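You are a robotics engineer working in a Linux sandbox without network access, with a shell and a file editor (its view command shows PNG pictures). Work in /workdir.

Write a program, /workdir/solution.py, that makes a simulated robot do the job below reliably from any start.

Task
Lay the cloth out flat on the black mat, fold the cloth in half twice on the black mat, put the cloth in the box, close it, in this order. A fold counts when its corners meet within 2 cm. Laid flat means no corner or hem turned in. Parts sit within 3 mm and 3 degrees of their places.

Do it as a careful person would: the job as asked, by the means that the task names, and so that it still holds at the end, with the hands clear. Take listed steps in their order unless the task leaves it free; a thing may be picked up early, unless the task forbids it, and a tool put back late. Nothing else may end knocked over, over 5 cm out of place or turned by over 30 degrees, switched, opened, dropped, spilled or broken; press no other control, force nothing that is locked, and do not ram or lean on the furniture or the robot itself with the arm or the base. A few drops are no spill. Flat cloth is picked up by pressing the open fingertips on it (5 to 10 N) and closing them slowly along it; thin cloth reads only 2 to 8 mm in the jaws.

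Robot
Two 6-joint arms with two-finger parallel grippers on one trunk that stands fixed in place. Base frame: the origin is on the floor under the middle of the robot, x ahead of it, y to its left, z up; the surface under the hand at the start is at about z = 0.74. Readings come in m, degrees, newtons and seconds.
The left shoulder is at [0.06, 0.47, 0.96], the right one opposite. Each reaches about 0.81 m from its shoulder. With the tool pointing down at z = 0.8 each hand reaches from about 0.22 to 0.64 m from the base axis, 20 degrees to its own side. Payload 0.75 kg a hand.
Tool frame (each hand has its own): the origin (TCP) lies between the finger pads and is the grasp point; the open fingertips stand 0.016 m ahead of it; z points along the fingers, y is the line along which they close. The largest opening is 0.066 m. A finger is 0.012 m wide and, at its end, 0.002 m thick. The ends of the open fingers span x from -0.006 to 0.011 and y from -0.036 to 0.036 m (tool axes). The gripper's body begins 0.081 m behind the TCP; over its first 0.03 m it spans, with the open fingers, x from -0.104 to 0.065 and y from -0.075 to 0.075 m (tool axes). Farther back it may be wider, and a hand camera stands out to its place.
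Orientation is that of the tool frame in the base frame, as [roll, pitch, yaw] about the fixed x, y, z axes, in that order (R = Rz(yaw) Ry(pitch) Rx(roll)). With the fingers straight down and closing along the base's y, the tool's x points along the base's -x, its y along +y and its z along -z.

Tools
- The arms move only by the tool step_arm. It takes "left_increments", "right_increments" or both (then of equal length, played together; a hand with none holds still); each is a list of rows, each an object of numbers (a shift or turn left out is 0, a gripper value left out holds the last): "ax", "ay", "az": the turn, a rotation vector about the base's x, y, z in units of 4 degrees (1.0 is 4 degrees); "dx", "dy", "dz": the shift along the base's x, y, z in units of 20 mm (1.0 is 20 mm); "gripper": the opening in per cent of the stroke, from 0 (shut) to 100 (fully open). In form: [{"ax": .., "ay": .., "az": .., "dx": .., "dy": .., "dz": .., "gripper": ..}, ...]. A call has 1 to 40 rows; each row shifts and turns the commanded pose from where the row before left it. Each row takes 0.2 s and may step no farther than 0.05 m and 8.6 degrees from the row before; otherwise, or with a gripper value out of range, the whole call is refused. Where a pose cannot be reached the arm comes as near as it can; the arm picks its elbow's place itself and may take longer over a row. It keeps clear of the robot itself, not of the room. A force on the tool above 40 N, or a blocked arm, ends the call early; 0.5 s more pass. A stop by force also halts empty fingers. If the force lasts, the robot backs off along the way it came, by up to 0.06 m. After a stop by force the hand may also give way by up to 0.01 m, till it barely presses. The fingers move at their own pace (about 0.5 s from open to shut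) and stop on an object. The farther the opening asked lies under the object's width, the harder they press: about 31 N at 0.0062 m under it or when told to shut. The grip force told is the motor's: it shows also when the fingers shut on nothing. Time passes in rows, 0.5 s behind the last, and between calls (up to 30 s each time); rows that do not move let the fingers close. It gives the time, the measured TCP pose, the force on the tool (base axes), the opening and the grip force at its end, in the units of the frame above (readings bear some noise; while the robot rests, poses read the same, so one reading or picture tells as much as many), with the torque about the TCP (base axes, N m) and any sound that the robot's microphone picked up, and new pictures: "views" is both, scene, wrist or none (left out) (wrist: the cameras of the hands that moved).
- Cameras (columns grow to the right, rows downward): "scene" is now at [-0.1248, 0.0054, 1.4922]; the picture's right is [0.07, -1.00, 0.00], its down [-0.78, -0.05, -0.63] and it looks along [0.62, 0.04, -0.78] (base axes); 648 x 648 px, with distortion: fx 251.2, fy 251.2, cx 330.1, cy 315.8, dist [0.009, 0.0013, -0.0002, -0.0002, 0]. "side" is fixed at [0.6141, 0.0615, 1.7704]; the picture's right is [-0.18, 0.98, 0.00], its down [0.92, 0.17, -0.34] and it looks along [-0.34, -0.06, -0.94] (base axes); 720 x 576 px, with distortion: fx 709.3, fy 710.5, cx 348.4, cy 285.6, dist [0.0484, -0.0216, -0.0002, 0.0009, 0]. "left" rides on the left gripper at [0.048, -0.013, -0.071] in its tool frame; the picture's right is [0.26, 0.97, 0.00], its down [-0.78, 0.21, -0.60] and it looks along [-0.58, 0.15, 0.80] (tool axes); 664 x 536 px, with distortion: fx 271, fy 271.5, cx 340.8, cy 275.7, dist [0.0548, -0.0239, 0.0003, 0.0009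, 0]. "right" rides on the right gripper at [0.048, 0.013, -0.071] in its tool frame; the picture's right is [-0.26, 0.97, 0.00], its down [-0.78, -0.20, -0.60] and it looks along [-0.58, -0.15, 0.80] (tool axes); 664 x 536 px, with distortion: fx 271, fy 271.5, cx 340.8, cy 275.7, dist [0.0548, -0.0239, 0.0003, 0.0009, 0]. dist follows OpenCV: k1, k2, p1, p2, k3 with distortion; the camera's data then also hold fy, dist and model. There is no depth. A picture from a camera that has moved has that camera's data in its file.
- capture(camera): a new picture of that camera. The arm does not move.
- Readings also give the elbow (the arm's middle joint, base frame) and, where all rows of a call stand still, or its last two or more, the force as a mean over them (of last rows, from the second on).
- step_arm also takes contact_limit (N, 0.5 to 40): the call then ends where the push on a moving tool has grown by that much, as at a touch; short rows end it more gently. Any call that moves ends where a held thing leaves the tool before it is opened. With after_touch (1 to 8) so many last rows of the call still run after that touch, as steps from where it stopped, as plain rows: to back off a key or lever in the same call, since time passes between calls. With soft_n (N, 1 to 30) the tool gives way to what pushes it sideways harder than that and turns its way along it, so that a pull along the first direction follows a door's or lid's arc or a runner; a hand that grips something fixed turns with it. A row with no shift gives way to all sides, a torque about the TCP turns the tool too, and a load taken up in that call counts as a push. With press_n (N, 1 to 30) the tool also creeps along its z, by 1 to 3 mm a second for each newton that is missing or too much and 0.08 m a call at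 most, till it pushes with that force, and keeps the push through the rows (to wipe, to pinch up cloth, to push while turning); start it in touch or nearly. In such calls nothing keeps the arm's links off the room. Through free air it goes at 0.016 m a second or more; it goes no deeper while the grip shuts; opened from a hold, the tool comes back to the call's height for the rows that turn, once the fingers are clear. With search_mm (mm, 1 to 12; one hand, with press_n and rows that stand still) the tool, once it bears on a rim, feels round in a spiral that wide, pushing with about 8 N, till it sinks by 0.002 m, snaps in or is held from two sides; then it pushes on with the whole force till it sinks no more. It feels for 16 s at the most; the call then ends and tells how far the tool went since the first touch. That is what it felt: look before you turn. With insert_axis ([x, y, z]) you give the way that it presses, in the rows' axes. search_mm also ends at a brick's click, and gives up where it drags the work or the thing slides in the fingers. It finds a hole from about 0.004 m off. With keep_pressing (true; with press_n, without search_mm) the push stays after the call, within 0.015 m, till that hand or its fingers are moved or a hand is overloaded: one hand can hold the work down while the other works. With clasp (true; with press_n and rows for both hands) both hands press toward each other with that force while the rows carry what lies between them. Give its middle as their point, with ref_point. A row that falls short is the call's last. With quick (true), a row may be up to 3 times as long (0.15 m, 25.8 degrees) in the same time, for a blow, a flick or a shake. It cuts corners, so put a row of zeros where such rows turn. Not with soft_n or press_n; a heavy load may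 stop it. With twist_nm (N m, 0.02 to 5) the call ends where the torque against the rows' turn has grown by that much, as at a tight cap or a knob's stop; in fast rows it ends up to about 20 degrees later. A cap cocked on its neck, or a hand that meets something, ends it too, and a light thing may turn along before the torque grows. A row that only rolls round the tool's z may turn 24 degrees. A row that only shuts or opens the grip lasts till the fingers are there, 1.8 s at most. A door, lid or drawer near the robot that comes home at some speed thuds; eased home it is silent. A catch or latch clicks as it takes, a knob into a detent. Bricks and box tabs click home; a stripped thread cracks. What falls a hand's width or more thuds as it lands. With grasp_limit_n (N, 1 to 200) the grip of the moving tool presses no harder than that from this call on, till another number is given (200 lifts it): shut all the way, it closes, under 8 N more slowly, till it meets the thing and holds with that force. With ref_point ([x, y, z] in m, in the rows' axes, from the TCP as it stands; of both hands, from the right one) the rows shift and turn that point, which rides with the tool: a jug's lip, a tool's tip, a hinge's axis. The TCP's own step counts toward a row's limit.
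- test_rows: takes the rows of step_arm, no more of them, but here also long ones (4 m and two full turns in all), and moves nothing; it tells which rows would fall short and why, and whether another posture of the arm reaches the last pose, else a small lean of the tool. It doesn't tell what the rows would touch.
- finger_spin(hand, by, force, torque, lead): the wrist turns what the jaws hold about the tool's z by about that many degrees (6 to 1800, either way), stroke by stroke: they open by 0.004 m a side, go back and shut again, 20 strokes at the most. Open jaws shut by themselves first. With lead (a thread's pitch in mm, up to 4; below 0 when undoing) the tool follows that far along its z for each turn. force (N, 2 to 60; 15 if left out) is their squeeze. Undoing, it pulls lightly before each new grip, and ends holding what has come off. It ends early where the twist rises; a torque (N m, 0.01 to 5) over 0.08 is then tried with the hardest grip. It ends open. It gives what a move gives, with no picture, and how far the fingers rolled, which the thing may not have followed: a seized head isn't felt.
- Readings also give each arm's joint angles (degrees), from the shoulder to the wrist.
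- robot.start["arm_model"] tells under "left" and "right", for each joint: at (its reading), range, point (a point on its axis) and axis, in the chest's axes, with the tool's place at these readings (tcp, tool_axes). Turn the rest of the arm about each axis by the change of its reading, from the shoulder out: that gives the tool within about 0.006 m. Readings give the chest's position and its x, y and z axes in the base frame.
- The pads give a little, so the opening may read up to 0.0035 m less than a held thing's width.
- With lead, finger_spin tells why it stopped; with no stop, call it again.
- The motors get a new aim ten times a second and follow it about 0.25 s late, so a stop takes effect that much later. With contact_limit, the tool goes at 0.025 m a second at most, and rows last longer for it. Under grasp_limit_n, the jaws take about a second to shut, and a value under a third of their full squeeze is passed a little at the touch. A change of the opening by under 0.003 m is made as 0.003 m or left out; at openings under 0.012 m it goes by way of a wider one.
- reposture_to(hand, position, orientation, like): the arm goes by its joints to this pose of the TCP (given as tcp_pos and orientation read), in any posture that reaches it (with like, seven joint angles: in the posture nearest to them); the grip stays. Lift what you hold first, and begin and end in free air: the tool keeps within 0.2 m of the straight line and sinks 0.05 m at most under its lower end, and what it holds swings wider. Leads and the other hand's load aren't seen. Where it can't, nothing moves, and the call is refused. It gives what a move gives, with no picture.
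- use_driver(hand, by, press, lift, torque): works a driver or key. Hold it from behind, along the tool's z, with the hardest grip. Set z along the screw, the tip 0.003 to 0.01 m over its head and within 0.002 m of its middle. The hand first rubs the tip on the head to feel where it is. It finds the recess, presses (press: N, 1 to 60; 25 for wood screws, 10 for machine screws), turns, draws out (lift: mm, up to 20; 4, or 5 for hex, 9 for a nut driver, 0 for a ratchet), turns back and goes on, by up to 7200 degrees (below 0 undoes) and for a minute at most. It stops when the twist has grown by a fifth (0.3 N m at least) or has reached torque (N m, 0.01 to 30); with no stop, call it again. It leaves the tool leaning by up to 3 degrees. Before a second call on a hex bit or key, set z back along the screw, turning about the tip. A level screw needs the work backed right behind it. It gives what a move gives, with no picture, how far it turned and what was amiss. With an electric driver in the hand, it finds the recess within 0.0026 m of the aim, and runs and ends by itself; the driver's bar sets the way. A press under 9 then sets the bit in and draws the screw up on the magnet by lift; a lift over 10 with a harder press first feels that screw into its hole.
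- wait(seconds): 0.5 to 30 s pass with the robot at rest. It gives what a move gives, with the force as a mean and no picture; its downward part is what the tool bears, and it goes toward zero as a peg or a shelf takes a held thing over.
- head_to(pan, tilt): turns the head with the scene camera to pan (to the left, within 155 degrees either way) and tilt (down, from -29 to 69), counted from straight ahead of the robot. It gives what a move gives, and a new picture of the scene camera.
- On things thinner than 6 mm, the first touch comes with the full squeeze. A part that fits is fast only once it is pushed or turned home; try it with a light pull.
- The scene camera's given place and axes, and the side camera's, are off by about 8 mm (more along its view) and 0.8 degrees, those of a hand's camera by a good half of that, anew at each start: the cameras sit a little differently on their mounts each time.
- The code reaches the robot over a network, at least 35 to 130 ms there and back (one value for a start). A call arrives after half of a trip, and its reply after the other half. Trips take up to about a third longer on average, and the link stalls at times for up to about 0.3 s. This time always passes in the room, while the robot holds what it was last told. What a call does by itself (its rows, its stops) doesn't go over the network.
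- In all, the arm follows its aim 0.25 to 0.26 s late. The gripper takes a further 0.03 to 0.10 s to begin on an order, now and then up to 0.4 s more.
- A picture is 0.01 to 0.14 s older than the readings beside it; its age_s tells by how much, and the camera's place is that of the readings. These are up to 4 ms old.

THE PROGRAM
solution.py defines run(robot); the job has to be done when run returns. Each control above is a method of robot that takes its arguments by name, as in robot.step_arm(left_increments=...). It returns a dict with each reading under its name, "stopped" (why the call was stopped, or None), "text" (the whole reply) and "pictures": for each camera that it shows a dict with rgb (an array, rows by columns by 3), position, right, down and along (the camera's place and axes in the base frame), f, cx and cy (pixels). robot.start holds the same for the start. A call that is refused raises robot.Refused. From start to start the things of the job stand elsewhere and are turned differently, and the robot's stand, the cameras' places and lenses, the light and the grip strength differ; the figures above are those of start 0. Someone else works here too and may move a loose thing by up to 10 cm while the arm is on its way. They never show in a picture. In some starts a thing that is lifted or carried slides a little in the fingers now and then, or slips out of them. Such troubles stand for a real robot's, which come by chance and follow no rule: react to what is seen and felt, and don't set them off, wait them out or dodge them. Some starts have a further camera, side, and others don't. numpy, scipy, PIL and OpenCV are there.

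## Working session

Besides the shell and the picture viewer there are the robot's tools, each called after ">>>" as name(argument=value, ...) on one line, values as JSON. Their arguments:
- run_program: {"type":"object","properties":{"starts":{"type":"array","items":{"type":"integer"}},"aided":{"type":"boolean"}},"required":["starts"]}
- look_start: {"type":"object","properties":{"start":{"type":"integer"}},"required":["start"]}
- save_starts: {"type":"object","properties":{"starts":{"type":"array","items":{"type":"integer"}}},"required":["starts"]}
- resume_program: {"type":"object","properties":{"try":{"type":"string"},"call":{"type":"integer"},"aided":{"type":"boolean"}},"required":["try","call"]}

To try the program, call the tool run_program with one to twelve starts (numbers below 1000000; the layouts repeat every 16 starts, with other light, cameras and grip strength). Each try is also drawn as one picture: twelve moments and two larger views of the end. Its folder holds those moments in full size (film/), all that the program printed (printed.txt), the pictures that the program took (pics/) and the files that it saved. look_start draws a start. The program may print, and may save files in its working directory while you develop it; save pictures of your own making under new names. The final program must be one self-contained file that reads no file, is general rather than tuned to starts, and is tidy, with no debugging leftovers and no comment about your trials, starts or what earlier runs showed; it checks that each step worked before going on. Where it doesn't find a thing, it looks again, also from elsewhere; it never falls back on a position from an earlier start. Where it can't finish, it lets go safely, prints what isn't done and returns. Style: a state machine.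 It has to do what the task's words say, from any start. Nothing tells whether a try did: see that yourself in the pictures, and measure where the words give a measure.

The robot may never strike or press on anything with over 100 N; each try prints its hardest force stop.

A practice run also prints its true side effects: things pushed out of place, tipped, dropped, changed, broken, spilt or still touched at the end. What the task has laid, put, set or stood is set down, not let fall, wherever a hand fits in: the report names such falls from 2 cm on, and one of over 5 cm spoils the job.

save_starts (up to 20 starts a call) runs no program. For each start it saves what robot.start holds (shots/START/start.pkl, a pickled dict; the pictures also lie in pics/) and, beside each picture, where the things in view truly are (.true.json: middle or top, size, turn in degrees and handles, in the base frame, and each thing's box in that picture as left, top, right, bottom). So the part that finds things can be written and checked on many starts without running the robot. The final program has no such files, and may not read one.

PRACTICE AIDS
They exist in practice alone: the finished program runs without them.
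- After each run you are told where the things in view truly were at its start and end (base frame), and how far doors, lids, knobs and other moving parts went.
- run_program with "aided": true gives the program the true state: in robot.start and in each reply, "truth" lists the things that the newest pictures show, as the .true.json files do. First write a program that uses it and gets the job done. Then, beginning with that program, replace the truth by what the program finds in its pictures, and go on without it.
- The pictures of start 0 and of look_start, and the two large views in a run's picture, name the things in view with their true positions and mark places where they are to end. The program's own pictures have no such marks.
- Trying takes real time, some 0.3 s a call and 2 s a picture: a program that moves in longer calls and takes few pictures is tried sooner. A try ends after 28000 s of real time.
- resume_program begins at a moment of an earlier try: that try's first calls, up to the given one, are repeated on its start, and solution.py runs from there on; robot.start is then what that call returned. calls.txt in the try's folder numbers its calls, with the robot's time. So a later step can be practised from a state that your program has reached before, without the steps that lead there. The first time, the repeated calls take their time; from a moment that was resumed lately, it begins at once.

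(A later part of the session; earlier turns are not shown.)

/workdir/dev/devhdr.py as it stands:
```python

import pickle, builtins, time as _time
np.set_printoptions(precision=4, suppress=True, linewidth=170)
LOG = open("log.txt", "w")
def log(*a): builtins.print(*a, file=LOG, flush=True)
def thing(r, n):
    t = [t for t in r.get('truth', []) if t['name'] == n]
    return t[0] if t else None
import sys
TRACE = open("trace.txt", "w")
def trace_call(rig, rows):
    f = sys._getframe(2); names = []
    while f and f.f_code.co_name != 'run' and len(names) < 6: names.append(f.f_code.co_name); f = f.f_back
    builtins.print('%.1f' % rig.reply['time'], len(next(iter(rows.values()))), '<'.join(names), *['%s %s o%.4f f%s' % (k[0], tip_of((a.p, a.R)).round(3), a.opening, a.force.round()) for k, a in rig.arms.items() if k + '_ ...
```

```bash
cd /workdir && ls && wc -l src/* && cat dev/mk.sh dev/final.sh dev/full.py
```

```text
__pycache__
dev
log.txt
old
pics
runs
shots
solution.py
src
start0
view
    94 src/a_head.py
   353 src/b_arm.py
   223 src/c_rigid.py
   151 src/d_room.py
   325 src/e_sight.py
   224 src/f_hands.py
   145 src/g_box.py
   130 src/g_spread.py
   257 src/h_fold.py
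   239 src/i_job.py
     4 src/z_run.py
  2145 total
#!/bin/bash
cd /workdir; cat src/[a-y]_*.py dev/devhdr.py dev/common.py "$@" > solution.py; python3 -m py_compile solution.py && echo built
#!/bin/bash
# builds the self-contained program
cd /workdir; python3 - <<'P'
import glob, re
text = ''.join(open(f).read() for f in sorted(glob.glob('src/[a-z]_*.py')))
text = '\n'.join(l for l in text.split('\n') if not l.rstrip().endswith('#dev'))
text = re.sub(r'\n{4,}', '\n\n\n', text)
open('solution.py', 'w').write(text)
assert 'JOB' not in text and ' log(' not in text
P
python3 -m py_compile solution.py && wc -l solution.py
import traceback
def run(robot):
    global JOB
    job = Job(robot); JOB = Lab(job.rig, job.room); JOB.limit = 1500
    try: job.run()
    except SystemExit: log('TIME')
    except Exception: log(traceback.format_exc())
    log('END t=%.0f' % job.rig.reply['time'], {k: v for k, v in job.visits.items() if v})
```

```bash
cd /workdir && cat src/h_fold.py
```

```text
# ---------------------------------------------------------------- folding

class Folder:
    """Folds by lifting the fold line and laying the two halves down together, their corners trailing."""
    LAYER = 0.0012            # thickness of the cloth
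    HANG = 0.92               # height of the fingertips while the halves hang free
    DESCENT = ((0.005, 0.891), (0.122, 0.860), (0.208, 0.79), (0.232, 0.765), (0.24, 0.753))       # distance gone and height
    FIRST, SECOND = np.array([0.215, -0.05]), np.array([0.56, 0.0])         # where each fold is hung before it is laid down
    TRAIL = 38.0              # tilt of the fingers at the end of the second fold
    OPENING, LEAN = 0.052, 16                   # of the fingers that take two hems at once
    PUSH, BACK = 0.026, 0.010                   # how far they push the upper hem away, and draw it back
    INSET, CREST = 0.007, 0.010                 # how far in they pinch the lower hem, and how high they take its ridge
    FOLD_BITE = (0.002, 0.042)                  # on a folded edge: how far in, and how wide
    EAR_TILT, EAR_BACK, EAR_HEIGHT = 25.0, 0.011, 0.016        # how the corner to be taken again is bent up
    TAIL = 0.17               # from the held corner to the point about which the folded cloth swings
    SWING = ((0.0, 0.165, 0.785), (0.08, 0.163, 0.80), (0.26, 0.168, 0.80), (0.45, 0.173, 0.80),
             (0.63, 0.172, 0.82), (0.82, 0.168, 0.84), (1.0, 0.172, 0.84))      # share of the swing, reach and height
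    WAY_IN = 115.0            # heading of the box's diagonal along which the cloth is drawn in
    ENTRY = ((-0.094, -0.02, 0.835, 0.0), (-0.03, 0.008, 0.83, 0.1), (0.044, 0.012, 0.825, 0.5),
             (0.086, 0.0, 0.81, 0.9), (0.082, 0.0, 0.765, 1.0))                 # along that diagonal, beside it, height and share of the turn

    def __init__(self, rig, room, hands):
        self.rig, self.room, self.hands = rig, room, hands
        self.tail = None          # a point near the four free corners of the folded cloth
        self.ear = np.zeros(2)  #dev

    def apex(self, square):
        """Which corner of the folded cloth is the one where both folds cross."""
        return (int(np.linalg.norm(square.corners - self.tail, axis=1).argmin()) + 2) % 4

    def lay(self, start, way, trail=0.0):
        """Carries the held fold line to `start`, turns it across `way` and lays it down along that.

        On the way down the fingers tilt back by `trail` degrees, since layers that bend together shift on each other.
        """
        hands = self.hands
        tips = {side: hands.tip(side)[:2] for side in SIDES}
        middle = (tips["left"] + tips["right"]) / 2
        tips = {side: tip + unit(tip - middle) * 0.002 for side, tip in tips.items()}
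        twist = wrap(90.0 - heading(tips["left"] - tips["right"]))
        course = [(middle, 0.80, 0.0, 0.0), (middle, self.HANG, 0.0, 0.0), (start, self.HANG, twist, 0.0)]
        course += [(start + way * gone, z, twist, trail * min(1.0, gone / 0.2)) for gone, z in self.DESCENT]
        ways = {side: [(at_height(point, z) + rot_z(angle) @ at_height(tips[side] - middle, 0.0), hands.closing(side) + angle,
                        at_height(across(way), 0.0) * tilt) for point, z, angle, tilt in course] for side in SIDES}
        hands.carry({side: points[:3] for side, points in ways.items()}, step=0.015, rest=2)
        JOB.truth('hang %s' % [self.rig.arms[k].opening for k in SIDES]); JOB.side_shot('hang')  #dev
        hands.carry({side: points[3:] for side, points in ways.items()}, step=0.015, rest=2)
        JOB.truth('laid %s %s' % ([self.rig.arms[k].opening for k in SIDES], [self.rig.arms[k].R[:, 2].round(2) for k in SIDES]))  #dev

    def once(self, square):
        """Folds the flat cloth across the middle of its left and right hems."""
        corners = square.corners
        middles = {"left": (corners[0] + corners[3]) / 2, "right": (corners[1] + corners[2]) / 2}
        line = unit(middles["left"] - middles["right"])
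        grips = self.room.together(*[self.room.grips(side, middles[side] - SIGN[side] * line * 0.010, heading(across(line)), 0.046)
                                     for side in SIDES], 0.04)
        if not grips:
            raise Trouble("the hems are out of reach")
        self.hands.approach(grips)
        if self.hands.pinch(grips, tries=3):
            self.lay(self.FIRST, direction(0.0))
        self.hands.let_go(SIDES)

    def heel_axes(self, point, line, lean):
        """The left hand closing across this line, its fingers pointing a little along it."""
        return turn(at_height(across(line), 0.0) * -lean) @ hand_axes(self.room.natural("left", point, heading(across(line))))

    @staticmethod
    def heel(R):
        """The edge of the leaning fingertips that touches, from the TCP."""
        return R @ [0.008 if R[2, 0] < 0 else -0.004, 0.0, TIP]

    def heel_height(self):
        arm = self.rig.arms["left"]
        return (arm.p + self.heel(arm.R))[2]

    def heel_pose(self, point, R):
        return at_height(point, TABLE + 0.002) - self.heel(R), R

    def feel(self, point, R, within):
        """Sets the heel of the left fingers down to within so much of this point; returns its height."""
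        arm, aim = self.rig.arms["left"], point
        for _ in range(3):
            if self.hands.tip("left")[2] < TABLE + 0.02:
                self.rig.go({"left": raised(self.hands.pose("left"), 0.03)})
            self.hands.touch_down({"left": self.heel_pose(aim, R)})
            heel = arm.p + self.heel(arm.R)
            miss = heel[:2] - point
            if abs(miss @ unit(R[:2, 0])) < within and norm(miss) < within + 0.002:
                break
            aim = aim - 0.5 * miss
        log('  FEEL', (1000 * miss).round(1), round(1000 * (heel[2] - TABLE), 2), arm.force, 'roll %.2f' % math.degrees(arm.R[2, 1]))  #dev
        return heel[2]

    def level(self, point, R):
        """Finds by touch how the open left fingers stand level on the mat at this point; returns their axes and the mat's height."""
        arm, heights, slopes = self.rig.arms["left"], [], []
        axis = unit(np.cross(R[:, 1], UP))
        for roll in (2.5, -2.5):
            heights.append(self.feel(point, turn(axis * roll) @ R, 0.006))
            slopes.append(arm.R[2, 1])
        half = arm.opening / 2 + 0.001
        error = ((heights[0] - heights[1]) / half - sum(slopes)) / 2
        log('  LEVEL %.2f' % math.degrees(error), np.degrees(slopes))  #dev
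        return turn(axis * -math.degrees(error)) @ R, heights[0] - half * (slopes[0] + error)

    def layers_at(self, square, k):
        """Feels how many layers lie a little way in from this corner."""
        corner, out = square.corners[k], square.outward[k]
        R = self.heel_axes(corner, out, 20)
        self.rig.park(["right"])
        self.hands.approach([Grip("left", self.heel_pose(corner + out * 0.008, R), None, 0.0, 0.0)])
        mat, top = (self.feel(corner - out * inset, R, within) for inset, within in ((-0.008, 0.004), (0.018, 0.002)))
        self.hands.lift_off(["left"])
        log('  THICK %.2f' % ((top - mat) / self.LAYER)); JOB.truth('felt')  #dev
        return (top - mat) / self.LAYER

    def take_hems(self, hem, line):
        """The left hand takes both layers of the strip at this point of its hems; True if it holds them.

        A pinch gathers only the layer that the fingers rest on. So the upper hem is pushed back and the lower one
        is pinched into a ridge; then the upper one is drawn back over that ridge and gathered round it.
        """
        hands, R = self.hands, self.heel_axes(hem, line, self.LEAN)
        if self.room.clearance(*self.heel_pose(hem - line * 0.009, R), self.OPENING) < 0.003:
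            raise Trouble("there is no room at the hems")
        self.rig.park(["right"])
        hands.approach([Grip("left", self.heel_pose(hem, R), None, self.OPENING, 0.0)])
        R, mat = self.level(hem - line * 0.012, R)
        for push in (self.PUSH, 0.012, 0.012):
            self.feel(hem + line * (0.016 if push == self.PUSH else 0.022), R, 0.005)
            hands.press(["left"], 6.0)
            hands.shove({"left": line * push}, 6.0)
            layers = round((self.feel(hem + line * self.INSET, R, 0.002) - mat) / self.LAYER)
            log('  LAYERS', layers); JOB.wide('left', 'layers %d' % layers)  #dev
            if layers <= 1:
                break
        hands.shut(["left"])
        hands.keep_going({"left": [raised(hands.pose("left"), 0.004)]}, step=0.01)
        log('  SHUT', self.rig.arms['left'].opening); JOB.wide('left', 'first'); JOB.truth('first')  #dev
        hands.open(["left"], self.OPENING)
        self.feel(hem + line * 0.027, R, 0.004)
        JOB.wide('left', 'again')  #dev
        hands.press(["left"], 6.0)
        hands.shove({"left": -line * self.BACK}, 6.0)
        JOB.wide('left', 'back')  #dev
        crest = raised(hands.pose("left"), mat + self.CREST - self.heel_height())
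        self.rig.go({"left": raised(crest, 0.010)})
        self.rig.go({"left": raised(crest, 0.010)}, opening=0.028, rest=2)
        self.rig.settle({"left": crest}, step=0.005)
        log('  CREST', hands.tip('left'), round(1000 * (self.heel_height() - mat), 1)); JOB.wide('left', 'crest')  #dev
        hands.shut(["left"], 0.0)
        hands.keep_going({"left": [raised(hands.pose("left"), 0.003)]}, step=0.01)
        log('  HEMS', self.rig.arms['left'].opening); JOB.wide('left', 'held'); JOB.truth('held')  #dev
        return hands.holds("left")

    def take_fold(self, point, line):
        """The right hand comes in low beside the left one and pinches the strip's folded edge; True if it holds it."""
        rig, room, along = self.rig, self.room, across(line)
        tip = at_height(self.hands.tip("left"), TABLE + 0.012)
        lefts = [Grip("left", with_tip(tip, hand_axes(heading(along), lean)), heading(along), 0.0, 0.4 * lean) for lean in range(self.LEAN, 52, 3)]
        lefts = [grip for grip in lefts if rig.arms["left"].margin(*grip.pose) > 3.0 and room.clearance(*grip.pose) > 0.006]
        grips = room.together(lefts, room.grips("right", point - line * self.FOLD_BITE[0], heading(along), self.FOLD_BITE[1]), 0.040)
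        if not grips:
            raise Trouble("the folded edge is out of reach")
        left, right = grips
        self.hands.keep_going({"left": [left.pose]}, step=0.01)
        rig.swing({"right": raised(moved(right.pose, -along * 0.10), 0.06)}, right.opening, rest=0)
        rig.follow({"right": [raised(moved(right.pose, -along * 0.07), 0.035), raised(right.pose, 0.025)]}, rest=0)
        JOB.truth('leaned %d %d' % (lean_of(left.pose), lean_of(right.pose)))  #dev
        return self.hands.pinch([right], tries=3)

    def twice(self, outline, square):
        """Folds the strip across the middle of its hems, which are near, and of its folded edge."""
        along = unit(square.corners[0] + square.corners[3] - square.corners[1] - square.corners[2])
        line = -across(along)
        depths = (outline.rim[np.abs((outline.rim - square.middle) @ along) < 0.03] - square.middle) @ line
        hem, fold = (square.middle + line * np.median(part) for part in (depths[depths < 0], depths[depths > 0]))
        self.tail = self.SECOND + np.array([-0.35, 0.25]) * CLOTH
        if not self.take_hems(hem, line):
            self.hands.let_go(["left"])
        elif self.take_fold(fold, line) and self.hands.holds("left"):
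            self.lay(self.SECOND, direction(180.0), self.TRAIL)
            self.raise_ear()
            self.hands.let_go(SIDES)
        else:
            self.hands.let_go(SIDES)

    def raise_ear(self):
        """Creases the corner that the right hand holds so that it stands up, to be taken again by its faces."""
        hands = self.hands
        tip, tilt = hands.tip("right")[:2] - [self.EAR_BACK, 0.0], np.array([0.0, self.EAR_TILT, 0.0])
        hands.carry({"right": [(at_height(tip, TABLE + height), hands.closing("right"), tilt) for height in (self.EAR_HEIGHT, 0.007)]})
        hands.press(["right"], 8.0)
        log('  EAR', hands.tip('right'), self.rig.arms['right'].R[:, 2], self.rig.arms['right'].opening); JOB.truth('ear')  #dev
        self.ear = hands.tip("right")[:2]  #dev
        self.rig.go({"right": raised(hands.pose("right"), 0.005)})

    def take_apex(self, square, k):
        """The left hand takes the corner where both folds cross: by its ear, else with a pinch. True if it holds it."""
        hands, corner = self.hands, square.corners[k]
        spine, inward = (unit(square.corners[(k + way) % 4] - corner) for way in (-1, 1))
        log('  EAROFF', ((self.ear - corner) @ np.c_[spine, inward] * 1000).round())  #dev
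        self.rig.park(["right"])
        for along in (0.013, 0.019):
            for grip in self.room.grips("left", corner + inward * 0.015 + spine * along, heading(inward), 0.036, height=TABLE + 0.005)[:1]:
                grip.pose = with_tip(tip_of(grip.pose), turn(at_height(spine, 0.0) * -10.0) @ grip.pose[1])
                hands.approach([grip])
                self.rig.settle({"left": grip.pose}, step=0.008)
                hands.shut(["left"], 0.0)
                hands.keep_going({"left": [raised(hands.pose("left"), 0.012)]}, step=0.01)
                log('  TAKEN', self.rig.arms['left'].opening)  #dev
                if hands.holds("left"):
                    return True
                hands.let_go(["left"])
        grips = self.room.grips("left", corner - square.outward[k] * 0.017, heading(across(square.outward[k])), 0.056)[:1]
        if not grips:
            raise Trouble("the folded cloth is out of reach")
        hands.approach(grips)
        return hands.pinch(grips, tries=2)

    def stow(self, square):
        """Swings the folded cloth round on the mat and draws it over the rim into the box.

        It trails behind the corner where both folds cross, so that its layers stay on each other.
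        """
        hands, box, k = self.hands, self.room.places["box"], self.apex(square)
        if self.take_apex(square, k):
            out, first = heading(square.outward[k]), hands.closing("left")
            self.tail = hands.tip("left")[:2] - direction(out) * self.TAIL
            into = self.WAY_IN + wrap(box[2] + 45.0 - self.WAY_IN, 90.0)
            swing = wrap(heading(box[:2] - direction(into) * 0.10 - self.tail) - out)
            turning = [(at_height(self.tail + direction(out + swing * t) * reach, z), first + swing * t) for t, reach, z in self.SWING]
            bend = wrap(into - out - swing)
            entering = [(at_height(box[:2] + direction(into) * gone + across(direction(into)) * (0.009 * t - wide * bend / 40.0), z),
                         first + swing + bend * t) for gone, wide, z, t in self.ENTRY]
            for way in (turning, entering):
                if hands.holds("left"):
                    hands.carry({"left": way}, 0.014, without=("inside",))
                    JOB.truth('way %s' % self.rig.arms['left'].opening); JOB.box_side('way')  #dev
        hands.let_go(["left"], 0.024)

    def retrieve(self, spots):
        """Pinches the cloth at the most central of these spots in the box and takes it back to the mat."""
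        hands, box = self.hands, self.room.places["box"]
        covered = (np.linalg.norm(spots[:, None] - spots[None, ::4], axis=2) < 0.025).sum(1)
        spot = spots[np.argmax(covered / covered.max() - 8.0 * np.linalg.norm(spots - box[:2], axis=1))]
        grips = self.room.grips("left", spot, box[2], 0.05, leeway=45, height=TABLE + 0.004, without=("inside",))
        if not grips:
            raise Trouble("the cloth in the box is out of reach")
        hands.approach(grips[:1])
        if hands.pinch(grips[:1], tries=2):
            way = (at_height(spot, 0.90), at_height(spot, 1.08), (0.46, 0.0, 1.08), (0.45, -0.02, 0.95), (0.36, 0.06, 0.755))
            hands.carry({"left": [(point, hands.closing("left")) for point in way]}, without=("inside",))
        hands.let_go(["left"])
```

```bash
cd /workdir && cat src/i_job.py src/z_run.py
```

```text
# ---------------------------------------------------------------- the job

class Job:
    """The state machine. Each state looks at what there is, does one step if need be, and names the next state."""
    LID_ASIDE, BOX_ASIDE = np.array([0.36, -0.47]), np.array([0.41, 0.39, Folder.WAY_IN - 45.0])
    HAND_OVER = np.array([0.305, -0.06])      # where both hands reach the lid
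    STEPS = ("lay the cloth out flat", "fold it once", "fold it a second time", "put it in the box", "close the box")
    STATES = {                # state: steps done when it begins, visits allowed, state after trouble
        "survey": (0, 6, "survey"),
        "clear": (0, 24, "clear"),
        "spread": (0, 130, "spread"),
        "iron": (0, 36, "spread"),
        "fold_once": (1, 16, "spread"),
        "check_strip": (1, 36, "check_strip"),
        "fold_twice": (2, 20, "check_packet"),
        "check_packet": (2, 30, "check_packet"),
        "stow": (3, 14, "check_stowed"),
        "check_stowed": (3, 24, "check_stowed"),
        "return_box": (4, 6, "return_box"),
        "fetch_lid": (4, 14, "fetch_lid"),
        "close": (4, 6, "check_closed"),
        "check_closed": (4, 9, "check_closed"),
    }
    CHECKS = {                # measure: its limit, failures in a row before that widens, and by what share it does each time
        "unevenness": (1.0, 3, 0.06),
        "first fold, mm": (16.0, 1, 0.15),
        "second fold, mm": (24.0, 4, 0.05),
        "layers short of the corner": (1.7, 0, 0.1),
        "fold in the box, mm": (26.0, 1, 0.15),
    }

    def __init__(self, robot):
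        self.rig = Rig(robot)
        self.room = Room(self.rig)
        self.eyes = Eyes(self.rig, self.room)
        self.hands = Hands(self.rig, self.room)
        self.mover = Mover(self.rig, self.room, self.eyes)
        self.spreader = Spreader(self.rig, self.room, self.eyes, self.hands)
        self.folder = Folder(self.rig, self.room, self.hands)
        self.visits = dict.fromkeys(self.STATES, 0)
        self.failures = dict.fromkeys(self.CHECKS, 0)
        self.home = None          # where the box stood before it was slid aside
        self.outline = self.square = None
        self.ironed = self.stowed = False

    def run(self, state="survey"):
        while state != "done":
            done, allowed, fallback = self.STATES[state]
            self.visits[state] += 1
            JOB.enter(self, state)  #dev
            if self.visits[state] > allowed:
                self.make_safe()
                self.say("Gave up at '%s'. Not done: %s." % (state, ", ".join(self.STEPS[done:])))
                return
            try:
                state = getattr(self, state)()
            except (Trouble, self.rig.robot.Refused) as trouble:
                self.say("Trouble at '%s': %s" % (state, trouble))
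                self.make_safe()
                state = fallback
        self.rig.park()
        self.say("The cloth lies folded in the box, and the box is closed.")

    def say(self, text):
        print("%5.0f s  %s" % (self.rig.reply["time"], text))
        log('SAY', text)  #dev

    def passes(self, measure, value):
        """Whether a measure is within its limit. That widens a little while the step keeps failing, since the measures err too."""
        limit, grace, growth = self.CHECKS[measure]
        good = value < limit * min(1.5, 1.0 + growth * max(0, self.failures[measure] - grace))
        self.failures[measure] = 0 if good else self.failures[measure] + 1
        self.say("%s: %.3g, %s" % (measure, value, "good" if good else "to be done again"))
        return good

    def make_safe(self):
        """Sets down what the hands hold, lets go and takes them out of the way."""
        def attempt(action, *arguments):
            try:
                action(*arguments)
            except (Trouble, self.rig.robot.Refused):
                return False
            return True

        for arm in self.rig.arms.values():
            arm.rebase()
        holding = [side for side in SIDES if self.hands.holds(side)]
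        if holding:
            attempt(self.hands.set_down, holding)
        for side in SIDES:
            if side in holding or self.hands.tip(side)[2] < TABLE + 0.12:
                attempt(self.hands.let_go, [side])
        for side in SIDES:
            if not attempt(self.rig.park, [side]):
                attempt(self.rig.unlock, side)

    def look(self):
        self.outline = self.eyes.cloth()
        self.square = Square(self.outline)
        return self.square

    def in_the_way(self):
        """The lid or the box if it stands where the cloth is to be spread, else None."""
        places = self.room.places
        if square(places["lid"], BOX_HALF)[:, 1].max() > -0.30:
            return "lid"
        return "box" if square(places["box"], BOX_HALF)[:, 1].min() < 0.215 or not self.box_at(self.BOX_ASIDE, 0.03, 14.0) else None

    def box_at(self, place, within, degrees):
        box = self.room.places["box"]
        return norm(box[:2] - place[:2]) < within and abs(wrap(box[2] - place[2], 90.0)) < degrees

    def slide_aside(self):
        stood = self.mover.slide_box(self.BOX_ASIDE, 7.0)
        self.home = stood if self.home is None else self.home

    def survey(self):
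        self.eyes.survey()
        return "clear"

    def clear(self):
        if self.visits["clear"] % 8 == 0:
            return "survey"
        self.eyes.glance()
        thing = self.in_the_way()
        if thing == "lid":
            self.mover.move_lid("right", [np.r_[self.LID_ASIDE, 90.0 * k] for k in range(4)])
        elif thing == "box":
            self.slide_aside()
        return "clear" if thing else "spread"

    def spread(self):
        self.rig.park(opening=0.0)
        for side in filter(self.hands.holds, SIDES):
            self.spreader.draw_out(side)
        self.stowed = False
        square, ironed = self.look(), self.ironed
        log('UNEVEN %.2f' % square.unevenness()); square.share > 0.85 and corner_report(self.outline, square, 'ironed' if ironed else 'laid')  #dev
        if self.in_the_way():
            return "clear"
        if self.room.floor_gaps(self.outline.middle, without=("lid",))[0] < 0.0:
            return "check_stowed"
        if square.lies_open() and not ironed:
            return "iron"
        self.ironed = False
        if square.lies_open() and self.passes("unevenness", square.unevenness()):
            return "fold_once"
        if square.lies_open() and square.blunt.max() > 0.013:
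            self.spreader.turn_over(self.outline, square)
        else:
            self.spreader.step(self.outline)
        return "spread"

    def iron(self):
        self.ironed = True
        self.spreader.smooth(self.square, range(4))
        return "spread"

    def fold_once(self):
        self.folder.once(self.square)
        return "check_strip"

    def check_strip(self):
        square = self.look()
        log('STRIP %.0f' % (1000 * square.strip_error()))  #dev
        if self.passes("first fold, mm", 1000 * square.strip_error()):
            return "fold_twice"
        self.spreader.held = list(square.corners[2:])
        return "spread"

    def fold_twice(self):
        self.folder.twice(self.outline, self.square)
        return "check_packet"

    def check_packet(self):
        square = self.look()
        log('PACKET %.0f' % (1000 * square.packet_error()))  #dev
        if (self.passes("second fold, mm", 1000 * square.packet_error())
                and self.passes("layers short of the corner", 4.0 - self.folder.layers_at(square, (self.folder.apex(square) + 2) % 4))):
            return "stow"
        self.spreader.held = []
        return "check_strip" if square.share > 0.45 else "spread"

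    def stow(self):
        self.eyes.find("box", "left")
        if not self.box_at(self.BOX_ASIDE, 0.035, 16.0):
            self.slide_aside()
            return "check_packet"
        self.stowed = True
        self.folder.stow(self.square)
        return "check_stowed"

    def check_stowed(self):
        self.eyes.glance()
        spots, over_rim, outline = self.eyes.contents()
        log('CONTENTS', len(spots) * 9e-6, over_rim)  #dev
        if len(spots) < 50:
            return "check_packet" if self.stowed else "spread"
        log('INBOX %.0f' % (1000 * Square(outline).packet_error()))  #dev
        if self.stowed and over_rim < 0.0002 and self.passes("fold in the box, mm", 1000 * Square(outline).packet_error()):
            return "return_box"
        self.stowed = False
        self.folder.retrieve(spots)
        return "check_stowed"

    def return_box(self):
        self.eyes.glance()
        if self.home is None or self.box_at(self.home, 0.036, 12.0):
            return "fetch_lid"
        self.mover.slide_box(self.home, 3.0, short=0.022)
        return "return_box"

    def fetch_lid(self):
        self.eyes.glance()
        lid = self.room.places["lid"]
        if norm(lid[:2] - self.rig.arms["left"].shoulder[:2]) < norm(self.HAND_OVER - self.rig.arms["left"].shoulder[:2]) + 0.015:
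            return "close"
        self.mover.move_lid("right", self.hand_over_places())
        return "fetch_lid"

    def hand_over_places(self):
        return [np.r_[self.HAND_OVER, yaw] for yaw in (90.0, -90.0)]

    def close(self):
        self.mover.close_box()
        return "check_closed"

    def check_closed(self):
        if not self.eyes.lid_on_box():
            return "fetch_lid"
        lid, box = self.eyes.find("lid", "left", TABLE + SEAT), self.room.places["box"]
        proud = self.eyes.excess["lid"] - self.eyes.excess["box"]
        log('CLOSED?', (lid - box) * [1000, 1000, 1], proud * 1000, JOB.get('box lid'), JOB.get('cloth box'))  #dev
        if proud < 0.003 and norm(lid[:2] - box[:2]) < 0.02 and abs(wrap(lid[2] - box[2], 90.0)) < 6.0:
            return "done"
        self.mover.move_lid("left", self.hand_over_places(), TABLE + SEAT)
        return "check_closed"


def run(robot):
    Job(robot).run()
```

```bash
cd /workdir && cat src/e_sight.py
```

```text
# ---------------------------------------------------------------- the cloth in pictures

def yellowness(view):
    """Above zero on the cloth, below zero elsewhere."""
    if not hasattr(view, "yellow"):
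        red, green, blue = cv2.GaussianBlur(balanced(view), (0, 0), 0.7).transpose(2, 0, 1)
        strength = red - blue - 0.25 * red - 0.28
        hue = 8.0 * (green - blue - 0.6 * (red - blue))
        view.yellow = np.clip(np.minimum(strength, hue), -0.5, 0.5)
    return view.yellow


class Outline:
    """The cloth's outline on the mat: what every view that sees a spot takes for cloth."""
    CELL = 0.002
    ORIGIN = np.array([0.14, -0.64])
    SHAPE = (360, 630)

    def __init__(self, views, height=0.002):
        cells = np.indices(self.SHAPE).reshape(2, -1).T
        points = np.c_[self.ORIGIN + cells * self.CELL, np.full(len(cells), TABLE + height)]
        score = np.full(len(cells), np.inf)
        for view in views:
            values, seen = sample(view, yellowness(view), points)
            score = np.where(seen, np.minimum(score, values), score)
        self.views = views
        self.seen = np.isfinite(score).reshape(self.SHAPE)
        mask = ndimage.binary_closing(self.seen & (score.reshape(self.SHAPE) > 0), iterations=1)
        labels, count = ndimage.label(mask)
        self.mask = ndimage.binary_fill_holes(labels == 1 + np.argmax(np.bincount(labels.ravel(), minlength=2)[1:]))
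        self.area = float(self.mask.sum()) * self.CELL ** 2
        self.points = self.ORIGIN + np.argwhere(self.mask) * self.CELL
        self.middle = self.points.mean(0) if self.area else None
        self.rim = self.trace_rim() if self.area else None

    def cells(self, points):
        return tuple(np.clip(np.round((points - self.ORIGIN) / self.CELL).astype(int), 0, np.array(self.SHAPE) - 1).T)

    def seen_at(self, points):
        return self.seen[self.cells(points)]

    def covers(self, points):
        return self.mask[self.cells(points)]

    def nearest(self, point):
        return self.rim[np.linalg.norm(self.rim - point, axis=1).argmin()]

    def doubled(self):
        """Whether the cloth seems to lie folded in half, across or on a diagonal."""
        return 0.43 < self.area / CLOTH ** 2 < 0.55 and self.area > 0.88 * ConvexHull(self.rim).volume

    def bluntness(self, corner, outward):
        """By how much the outline falls short of this corner; a flat end, as a turned-in tip leaves it, counts for more."""
        short = norm(self.nearest(corner) - corner)
        ends = [self.rim[np.argmax(self.rim @ direction(heading(outward) + angle))] for angle in (-24.0, 24.0)]
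        return max(short, 1.1 * math.sqrt(short * min(0.03, norm(ends[0] - ends[1]))))

    def trace_rim(self):
        """The outline as points one cell apart, counter-clockwise."""
        rim = max(cv2.findContours(self.mask.astype(np.uint8), cv2.RETR_EXTERNAL, cv2.CHAIN_APPROX_NONE)[0], key=len)
        rim = ndimage.gaussian_filter1d(self.ORIGIN + rim[:, 0, ::-1] * self.CELL, 1.0, axis=0, mode="wrap")
        closed = np.vstack([rim, rim[:1]])
        way = np.r_[0, np.cumsum(np.linalg.norm(np.diff(closed, axis=0), axis=1))]
        steps = np.arange(0, max(way[-1], self.CELL), self.CELL)
        rim = np.c_[np.interp(steps, way, closed[:, 0]), np.interp(steps, way, closed[:, 1])]
        return rim if (rim[:, 0] * np.roll(rim[:, 1], -1) - rim[:, 1] * np.roll(rim[:, 0], -1)).sum() > 0 else rim[::-1]

    def angles(self, span):
        """The inner angle at each rim point between the points `span` before and behind it."""
        k = round(span / self.CELL)
        ahead, back = np.roll(self.rim, -k, axis=0) - self.rim, np.roll(self.rim, k, axis=0) - self.rim
        start = np.degrees(np.arctan2(ahead[:, 1], ahead[:, 0]))
        angle = (np.degrees(np.arctan2(back[:, 1], back[:, 0])) - start) % 360
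        return angle, start + angle / 2

    def tips(self):
        """Places where the outline sticks out, each with how little it looks like a free corner."""
        (fine, _), (middle, inward), (wide, _) = self.angles(0.010), self.angles(0.026), self.angles(0.046)
        sharp = 0.6 * fine + 0.4 * middle
        found = []
        for i in np.flatnonzero((sharp == ndimage.minimum_filter1d(sharp, 25, mode="wrap")) & (middle < 150)):
            bow = 0.0
            for way in (1, -1):
                side = self.rim[(i + way * np.arange(2, 24)) % len(self.rim)]
                bow += np.abs((side - side[0]) @ across(unit(side[-1] - side[0]))).max()
            doubt = abs(middle[i] - 88) / 25 + abs(wide[i] - 85) / 30 + max(0.0, fine[i] - 105) / 15 + bow / 0.008
            found.append(Tip(self.rim[i], -direction(inward[i]), wide[i], doubt))
        return sorted(found, key=lambda tip: tip.doubt)

    def corners(self):
        """Where the lines of the four edges meet: near left, near right, far right, far left."""
        corners = cv2.boxPoints(cv2.minAreaRect(self.points.astype(np.float32))).astype(float)
        for reach in (0.03, 0.012, 0.006):
            lines = []
            for a, b in zip(corners, np.roll(corners, -1, axis=0)):
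                u = unit(b - a)
                share = (self.rim - a) @ u / max(norm(b - a), 1e-6)
                edge = self.rim[(np.abs(share - 0.5) < 0.35) & (np.abs((self.rim - a) @ across(u)) < reach)]
                line = cv2.fitLine(edge.astype(np.float32), cv2.DIST_HUBER, 0.002, 1e-4, 1e-4).ravel() if len(edge) > 5 else np.r_[u, a]
                lines.append(line.astype(float) if abs(line[:2] @ u) > 0.9 else np.r_[u, a])
            corners = np.array([a[2:] + a[:2] * np.linalg.lstsq(np.c_[a[:2], -b[:2]], b[2:] - a[2:], rcond=None)[0][0]
                                for a, b in zip(np.roll(lines, 1, axis=0), lines)])
        if across(corners[1] - corners[0]) @ (corners[2] - corners[1]) < 0:
            corners = corners[::-1]
        return np.roll(corners, -int(np.argmin((corners + np.roll(corners, -1, axis=0))[:, 0])), axis=0)


class Square:
    """An outline measured as a four-sided shape."""

    def __init__(self, outline):
        self.corners = corners = outline.corners()
        self.middle = corners.mean(0)
        self.sides = np.linalg.norm(np.roll(corners, -1, axis=0) - corners, axis=1)         # near, right, far, left
        self.outward = np.array([unit(unit(c - a) + unit(c - b)) for a, c, b in zip(np.roll(corners, 1, axis=0), corners, np.roll(corners, -1, axis=0))])
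        self.skew = abs(norm(corners[0] - corners[2]) - norm(corners[1] - corners[3]))
        self.share = outline.area / CLOTH ** 2
        self.blunt = np.array([outline.bluntness(corner, out) for corner, out in zip(corners, self.outward)])
        ring = corners.astype(np.float32)
        inner = outline.rim[np.linalg.norm(outline.rim[:, None] - corners, axis=2).min(1) > 0.05]
        self.ragged = max((abs(cv2.pointPolygonTest(ring, tuple(map(float, point)), True)) for point in inner[::2]), default=1.0)
        log('SQUARE', (self.sides * 1000).round(), 'skew %.0f share %.3f ragged %.0f' % (self.skew * 1000, self.share, self.ragged * 1000), 'blunt', (self.blunt * 1000).round())  #dev

    def lies_open(self):
        """Whether no more is amiss than the tips of the corners."""
        return self.share > 0.925 and self.sides.min() > 0.292 and self.ragged < 0.016 and self.blunt.max() < 0.038

    def unevenness(self):
        """Up to 1 for a cloth that lies flat, with no corner or hem turned in."""
        return max((1.005 - self.share) / 0.035, (CLOTH - self.sides.min()) / 0.013, self.skew / 0.025,
                   self.ragged / 0.012, self.blunt.max() / 0.015)

    def strip_error(self):
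        """By how much the corners miss each other if this is the cloth folded once, its hems near."""
        if not 0.45 < self.share < 0.56 or self.sides[0] < 0.29:
            return math.inf
        return math.hypot(max(0.0, self.sides[0] - CLOTH), 2 * max(0.0, self.sides[1::2].max() - CLOTH / 2 - 0.003))

    def packet_error(self):
        """The same for the cloth folded twice."""
        if not 0.21 < self.share < 0.31:
            return math.inf
        return 2 * math.hypot(*(max(0.0, self.sides[k::2].max() - CLOTH / 2 - 0.002) for k in (0, 1)))


class Tip:
    """A place where the outline sticks out."""

    def __init__(self, point, outward, angle, doubt):
        self.point, self.outward, self.angle, self.doubt = point, outward, angle, doubt


# ---------------------------------------------------------------- looking round

class Eyes:
    """Takes the cameras to where they see a thing, and keeps the room's places up to date."""
    HEAD = (0.0, 45.0)

    def __init__(self, rig, room):
        self.rig, self.room = rig, room
        self.excess = {}          # how much higher than expected box and lid seemed when they were last found

    def viewpoint(self, side, target, distance, roll=0.0, least=0, beyond=-1.0):
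        """The most upright free pose that shows the target from at least `beyond` to the hand's own side."""
        arm = self.rig.arms[side]
        for lean in (*range(least, 70, 4), *range(least - 4, -30, -4)):
            pose = self.rig.viewpoint(side, target, distance, lean, roll)
            free = arm.margin(*pose) > 2.0 and norm((pose[0] - arm.shoulder)[:2]) > 0.2 and self.room.clearance(*pose) > 0.02
            if free and pose[0][1] * SIGN[side] > beyond:
                return pose
        return None

    def views_from(self, poses):
        poses = {side: pose for side, pose in poses.items() if pose}
        if poses:
            self.rig.swing(poses, rest=2)
        return [self.rig.look(side) for side in poses]

    def turn_head(self, pan, tilt):
        self.rig.take(self.rig.robot.head_to(pan=pan, tilt=tilt))

    def lookouts(self):
        """Views of the whole table: from the head first, then from elsewhere."""
        self.rig.park(opening=0.0)
        yield self.rig.look("scene")
        for pan in (25.0, -25.0):
            self.turn_head(pan, self.HEAD[1] + 8.0)
            view = self.rig.look("scene")
            self.turn_head(*self.HEAD)
            yield view
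        for y in (0.35, 0.12):
            yield from self.views_from({side: self.viewpoint(side, at_height((0.48, y * SIGN[side]), TABLE), 0.45, beyond=0.12) for side in SIDES})

    def search(self, kind, foot=TABLE):
        """Rough place of the lid or the box."""
        for view in self.lookouts():
            place = search_block(view, kind, foot)
            if place is not None:
                place, agreeing = fit_place([view], kind, place, (8, 4) if view.q is None else (30, 12, 5), foot)
                if agreeing:
                    return place
        raise Trouble("the %s is nowhere to be seen" % kind)

    def survey(self):
        """Finds box and lid, and calibrates arms and cameras on their outlines."""
        rig = self.rig
        self.turn_head(*self.HEAD)
        for _ in range(3):
            places = {kind: self.search(kind) for kind in NEAREST_HAND}
            targets = {side: at_height(places[kind], TABLE + 0.02) for kind, side in NEAREST_HAND.items()}
            kinds = {side: kind for kind, side in NEAREST_HAND.items()}
            scene = rig.look("scene")
            sightings = [(kind, scene) for kind in places]
            for distance, lean, roll in ((0.42, 35, 0), (0.34, 20, 65), (0.30, -8, 40), (0.36, 5, -20), (0.33, 20, -70), (0.27, 10, 0)):
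                poses = {side: self.viewpoint(side, targets[side], distance, roll * SIGN[side], lean) for side in SIDES}
                sightings += [(kinds[view.name], view) for view in self.views_from(poses)]
            for side in SIDES:
                rig.park()
                for distance, roll in ((0.36, 0), (0.32, 50), (0.32, -50)):
                    pose = self.viewpoint(side, targets[OTHER[side]], distance, roll)
                    sightings += [(kinds[OTHER[side]], view) for view in self.views_from({side: pose})]
            rig.park()
            places, agrees = calibrate(rig, sightings, places)
            log('SURVEY', places, np.array(agrees) * 1)  #dev
            own = [[agree for (kind, view), agree in zip(sightings, agrees) if view.name == side and kind == kinds[side]] for side in SIDES]
            if all(agrees[:2]) and all(len(flags) >= 4 and sum(flags) >= len(flags) - 1 for flags in own):
                self.room.places = places
                return
        raise Trouble("the cameras do not agree on box and lid")

    def find(self, kind, side, foot=TABLE):
        """Place of the lid (with its handle's heading) or the box, as this hand's camera sees it."""
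        place = self.room.places[kind]
        for attempt in range(6):
            if attempt in (2, 4):
                place = self.search(kind, foot)
            self.rig.park([OTHER[side]])
            views = []
            for distance, roll in ((0.33, 40.0), (0.30, -30.0)):
                views += self.views_from({side: self.viewpoint(side, at_height(place, foot + 0.02), distance, roll + 7.0 * attempt)})
            if not views:
                continue
            place, agreeing = fit_place(views, kind, place, (16, 7, 4), foot)
            log('FIND', kind, side, place, agreeing)  #dev
            if agreeing >= 38 * len(views):
                if kind == "lid":
                    place[2] = handle_heading(views, place, foot)
                self.room.places[kind] = place
                self.excess[kind] = fit_height(views, kind, place, foot)
                log('  HEIGHT', kind, round(1000 * self.excess[kind], 1))  #dev
                return place
            guesses = [guess for guess in [place] + [search_block(view, kind, foot) for view in views] if guess is not None]
            place = max((fit_place(views, kind, guess, (40, 16, 7, 4), foot) for guess in guesses), key=lambda fit: fit[1])[0]
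        raise Trouble("the %s cannot be made out" % kind)

    def watch(self, view):
        """Notices in a view of the head where box or lid have been moved."""
        for kind, place in self.room.places.items():
            if view.q is None and fit_place([view], kind, place, (4,))[1] < 25:
                found = search_block(view, kind)
                log('WATCH', kind, place, found)  #dev
                if found is not None:
                    found, agreeing = fit_place([view], kind, found, (8, 4))
                    self.room.places[kind] = found if agreeing >= 20 else place

    def glance(self):
        """Takes the hands out of the way and brings the places of box and lid up to date."""
        self.watch(next(self.lookouts()))

    def lid_on_box(self):
        """Whether the head sees the lid on top of the box, seated or not."""
        view, box = next(self.lookouts()), self.room.places["box"]
        place = search_block(view, "lid", TABLE + SEAT)
        if place is None or norm(place[:2] - box[:2]) > 0.09:
            return False
        self.room.places["lid"] = fit_place([view], "lid", place, (8, 4), TABLE + SEAT)[0]
        return True

    def contents(self):
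        """The spots (x, y) of the box's floor that cloth covers, how much cloth shows at or beyond its rim (square metres), and its outline."""
        box, cell = self.room.places["box"], 0.003
        self.rig.park(["right"])
        views = []
        for roll in (40.0, -40.0):
            views += self.views_from({"left": self.viewpoint("left", at_height(box, TABLE + 0.03), 0.42, roll)})
        if not views:
            raise Trouble("the box cannot be looked into")
        grid = np.mgrid[-0.2:0.2:cell, -0.2:0.2:cell].reshape(2, -1).T
        points, radius = box[:2] + grid @ rot_z(box[2])[:2, :2].T, np.abs(grid).max(1)

        def shown(z):
            samples = [sample(view, yellowness(view), np.c_[points, np.full(len(points), z)]) for view in views]
            return np.any([seen & (values > 0.05) for values, seen in samples], axis=0)

        JOB.box_shot(views)  #dev
        over_rim = cell ** 2 * (shown(TABLE + BOX_HEIGHT) & (radius > BOX_HALF - 0.007)).sum()
        return points[shown(TABLE + 0.008) & (radius < BOX_HALF)], over_rim, Outline(views, 0.006)

    def cloth(self, height=0.002):
        """The cloth's outline, from two to four views of the hands' cameras."""
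        for view in self.lookouts():
            rough = Outline([view], 0.01)
            if rough.area > 0.004:
                self.watch(view)
                break
        else:
            raise Trouble("the cloth is nowhere to be seen")
        low, high = rough.points.min(0), rough.points.max(0)
        middle, reach = (low + high) / 2, max(0.04, (high[0] - low[0]) / 2 - 0.07)
        views = []
        for ahead in (-reach - 0.02, reach - 0.02):
            poses = {}
            for side in SIDES:
                target = at_height(middle + [ahead, 0.03 * SIGN[side]], TABLE)
                roll = 0.8 * heading(target - self.rig.arms[side].shoulder)
                poses[side] = self.viewpoint(side, target, 0.42, roll, beyond=middle[1] * SIGN[side] + 0.11)
            views += self.views_from(poses)
        outline = Outline(views, height)
        if (outline.seen_at(rough.points)).mean() < 0.99:
            outline = Outline(views + [view], height)
        if outline.area < 0.003:
            raise Trouble("the cloth cannot be made out")
        JOB.record(outline)  #dev
        return outline
```

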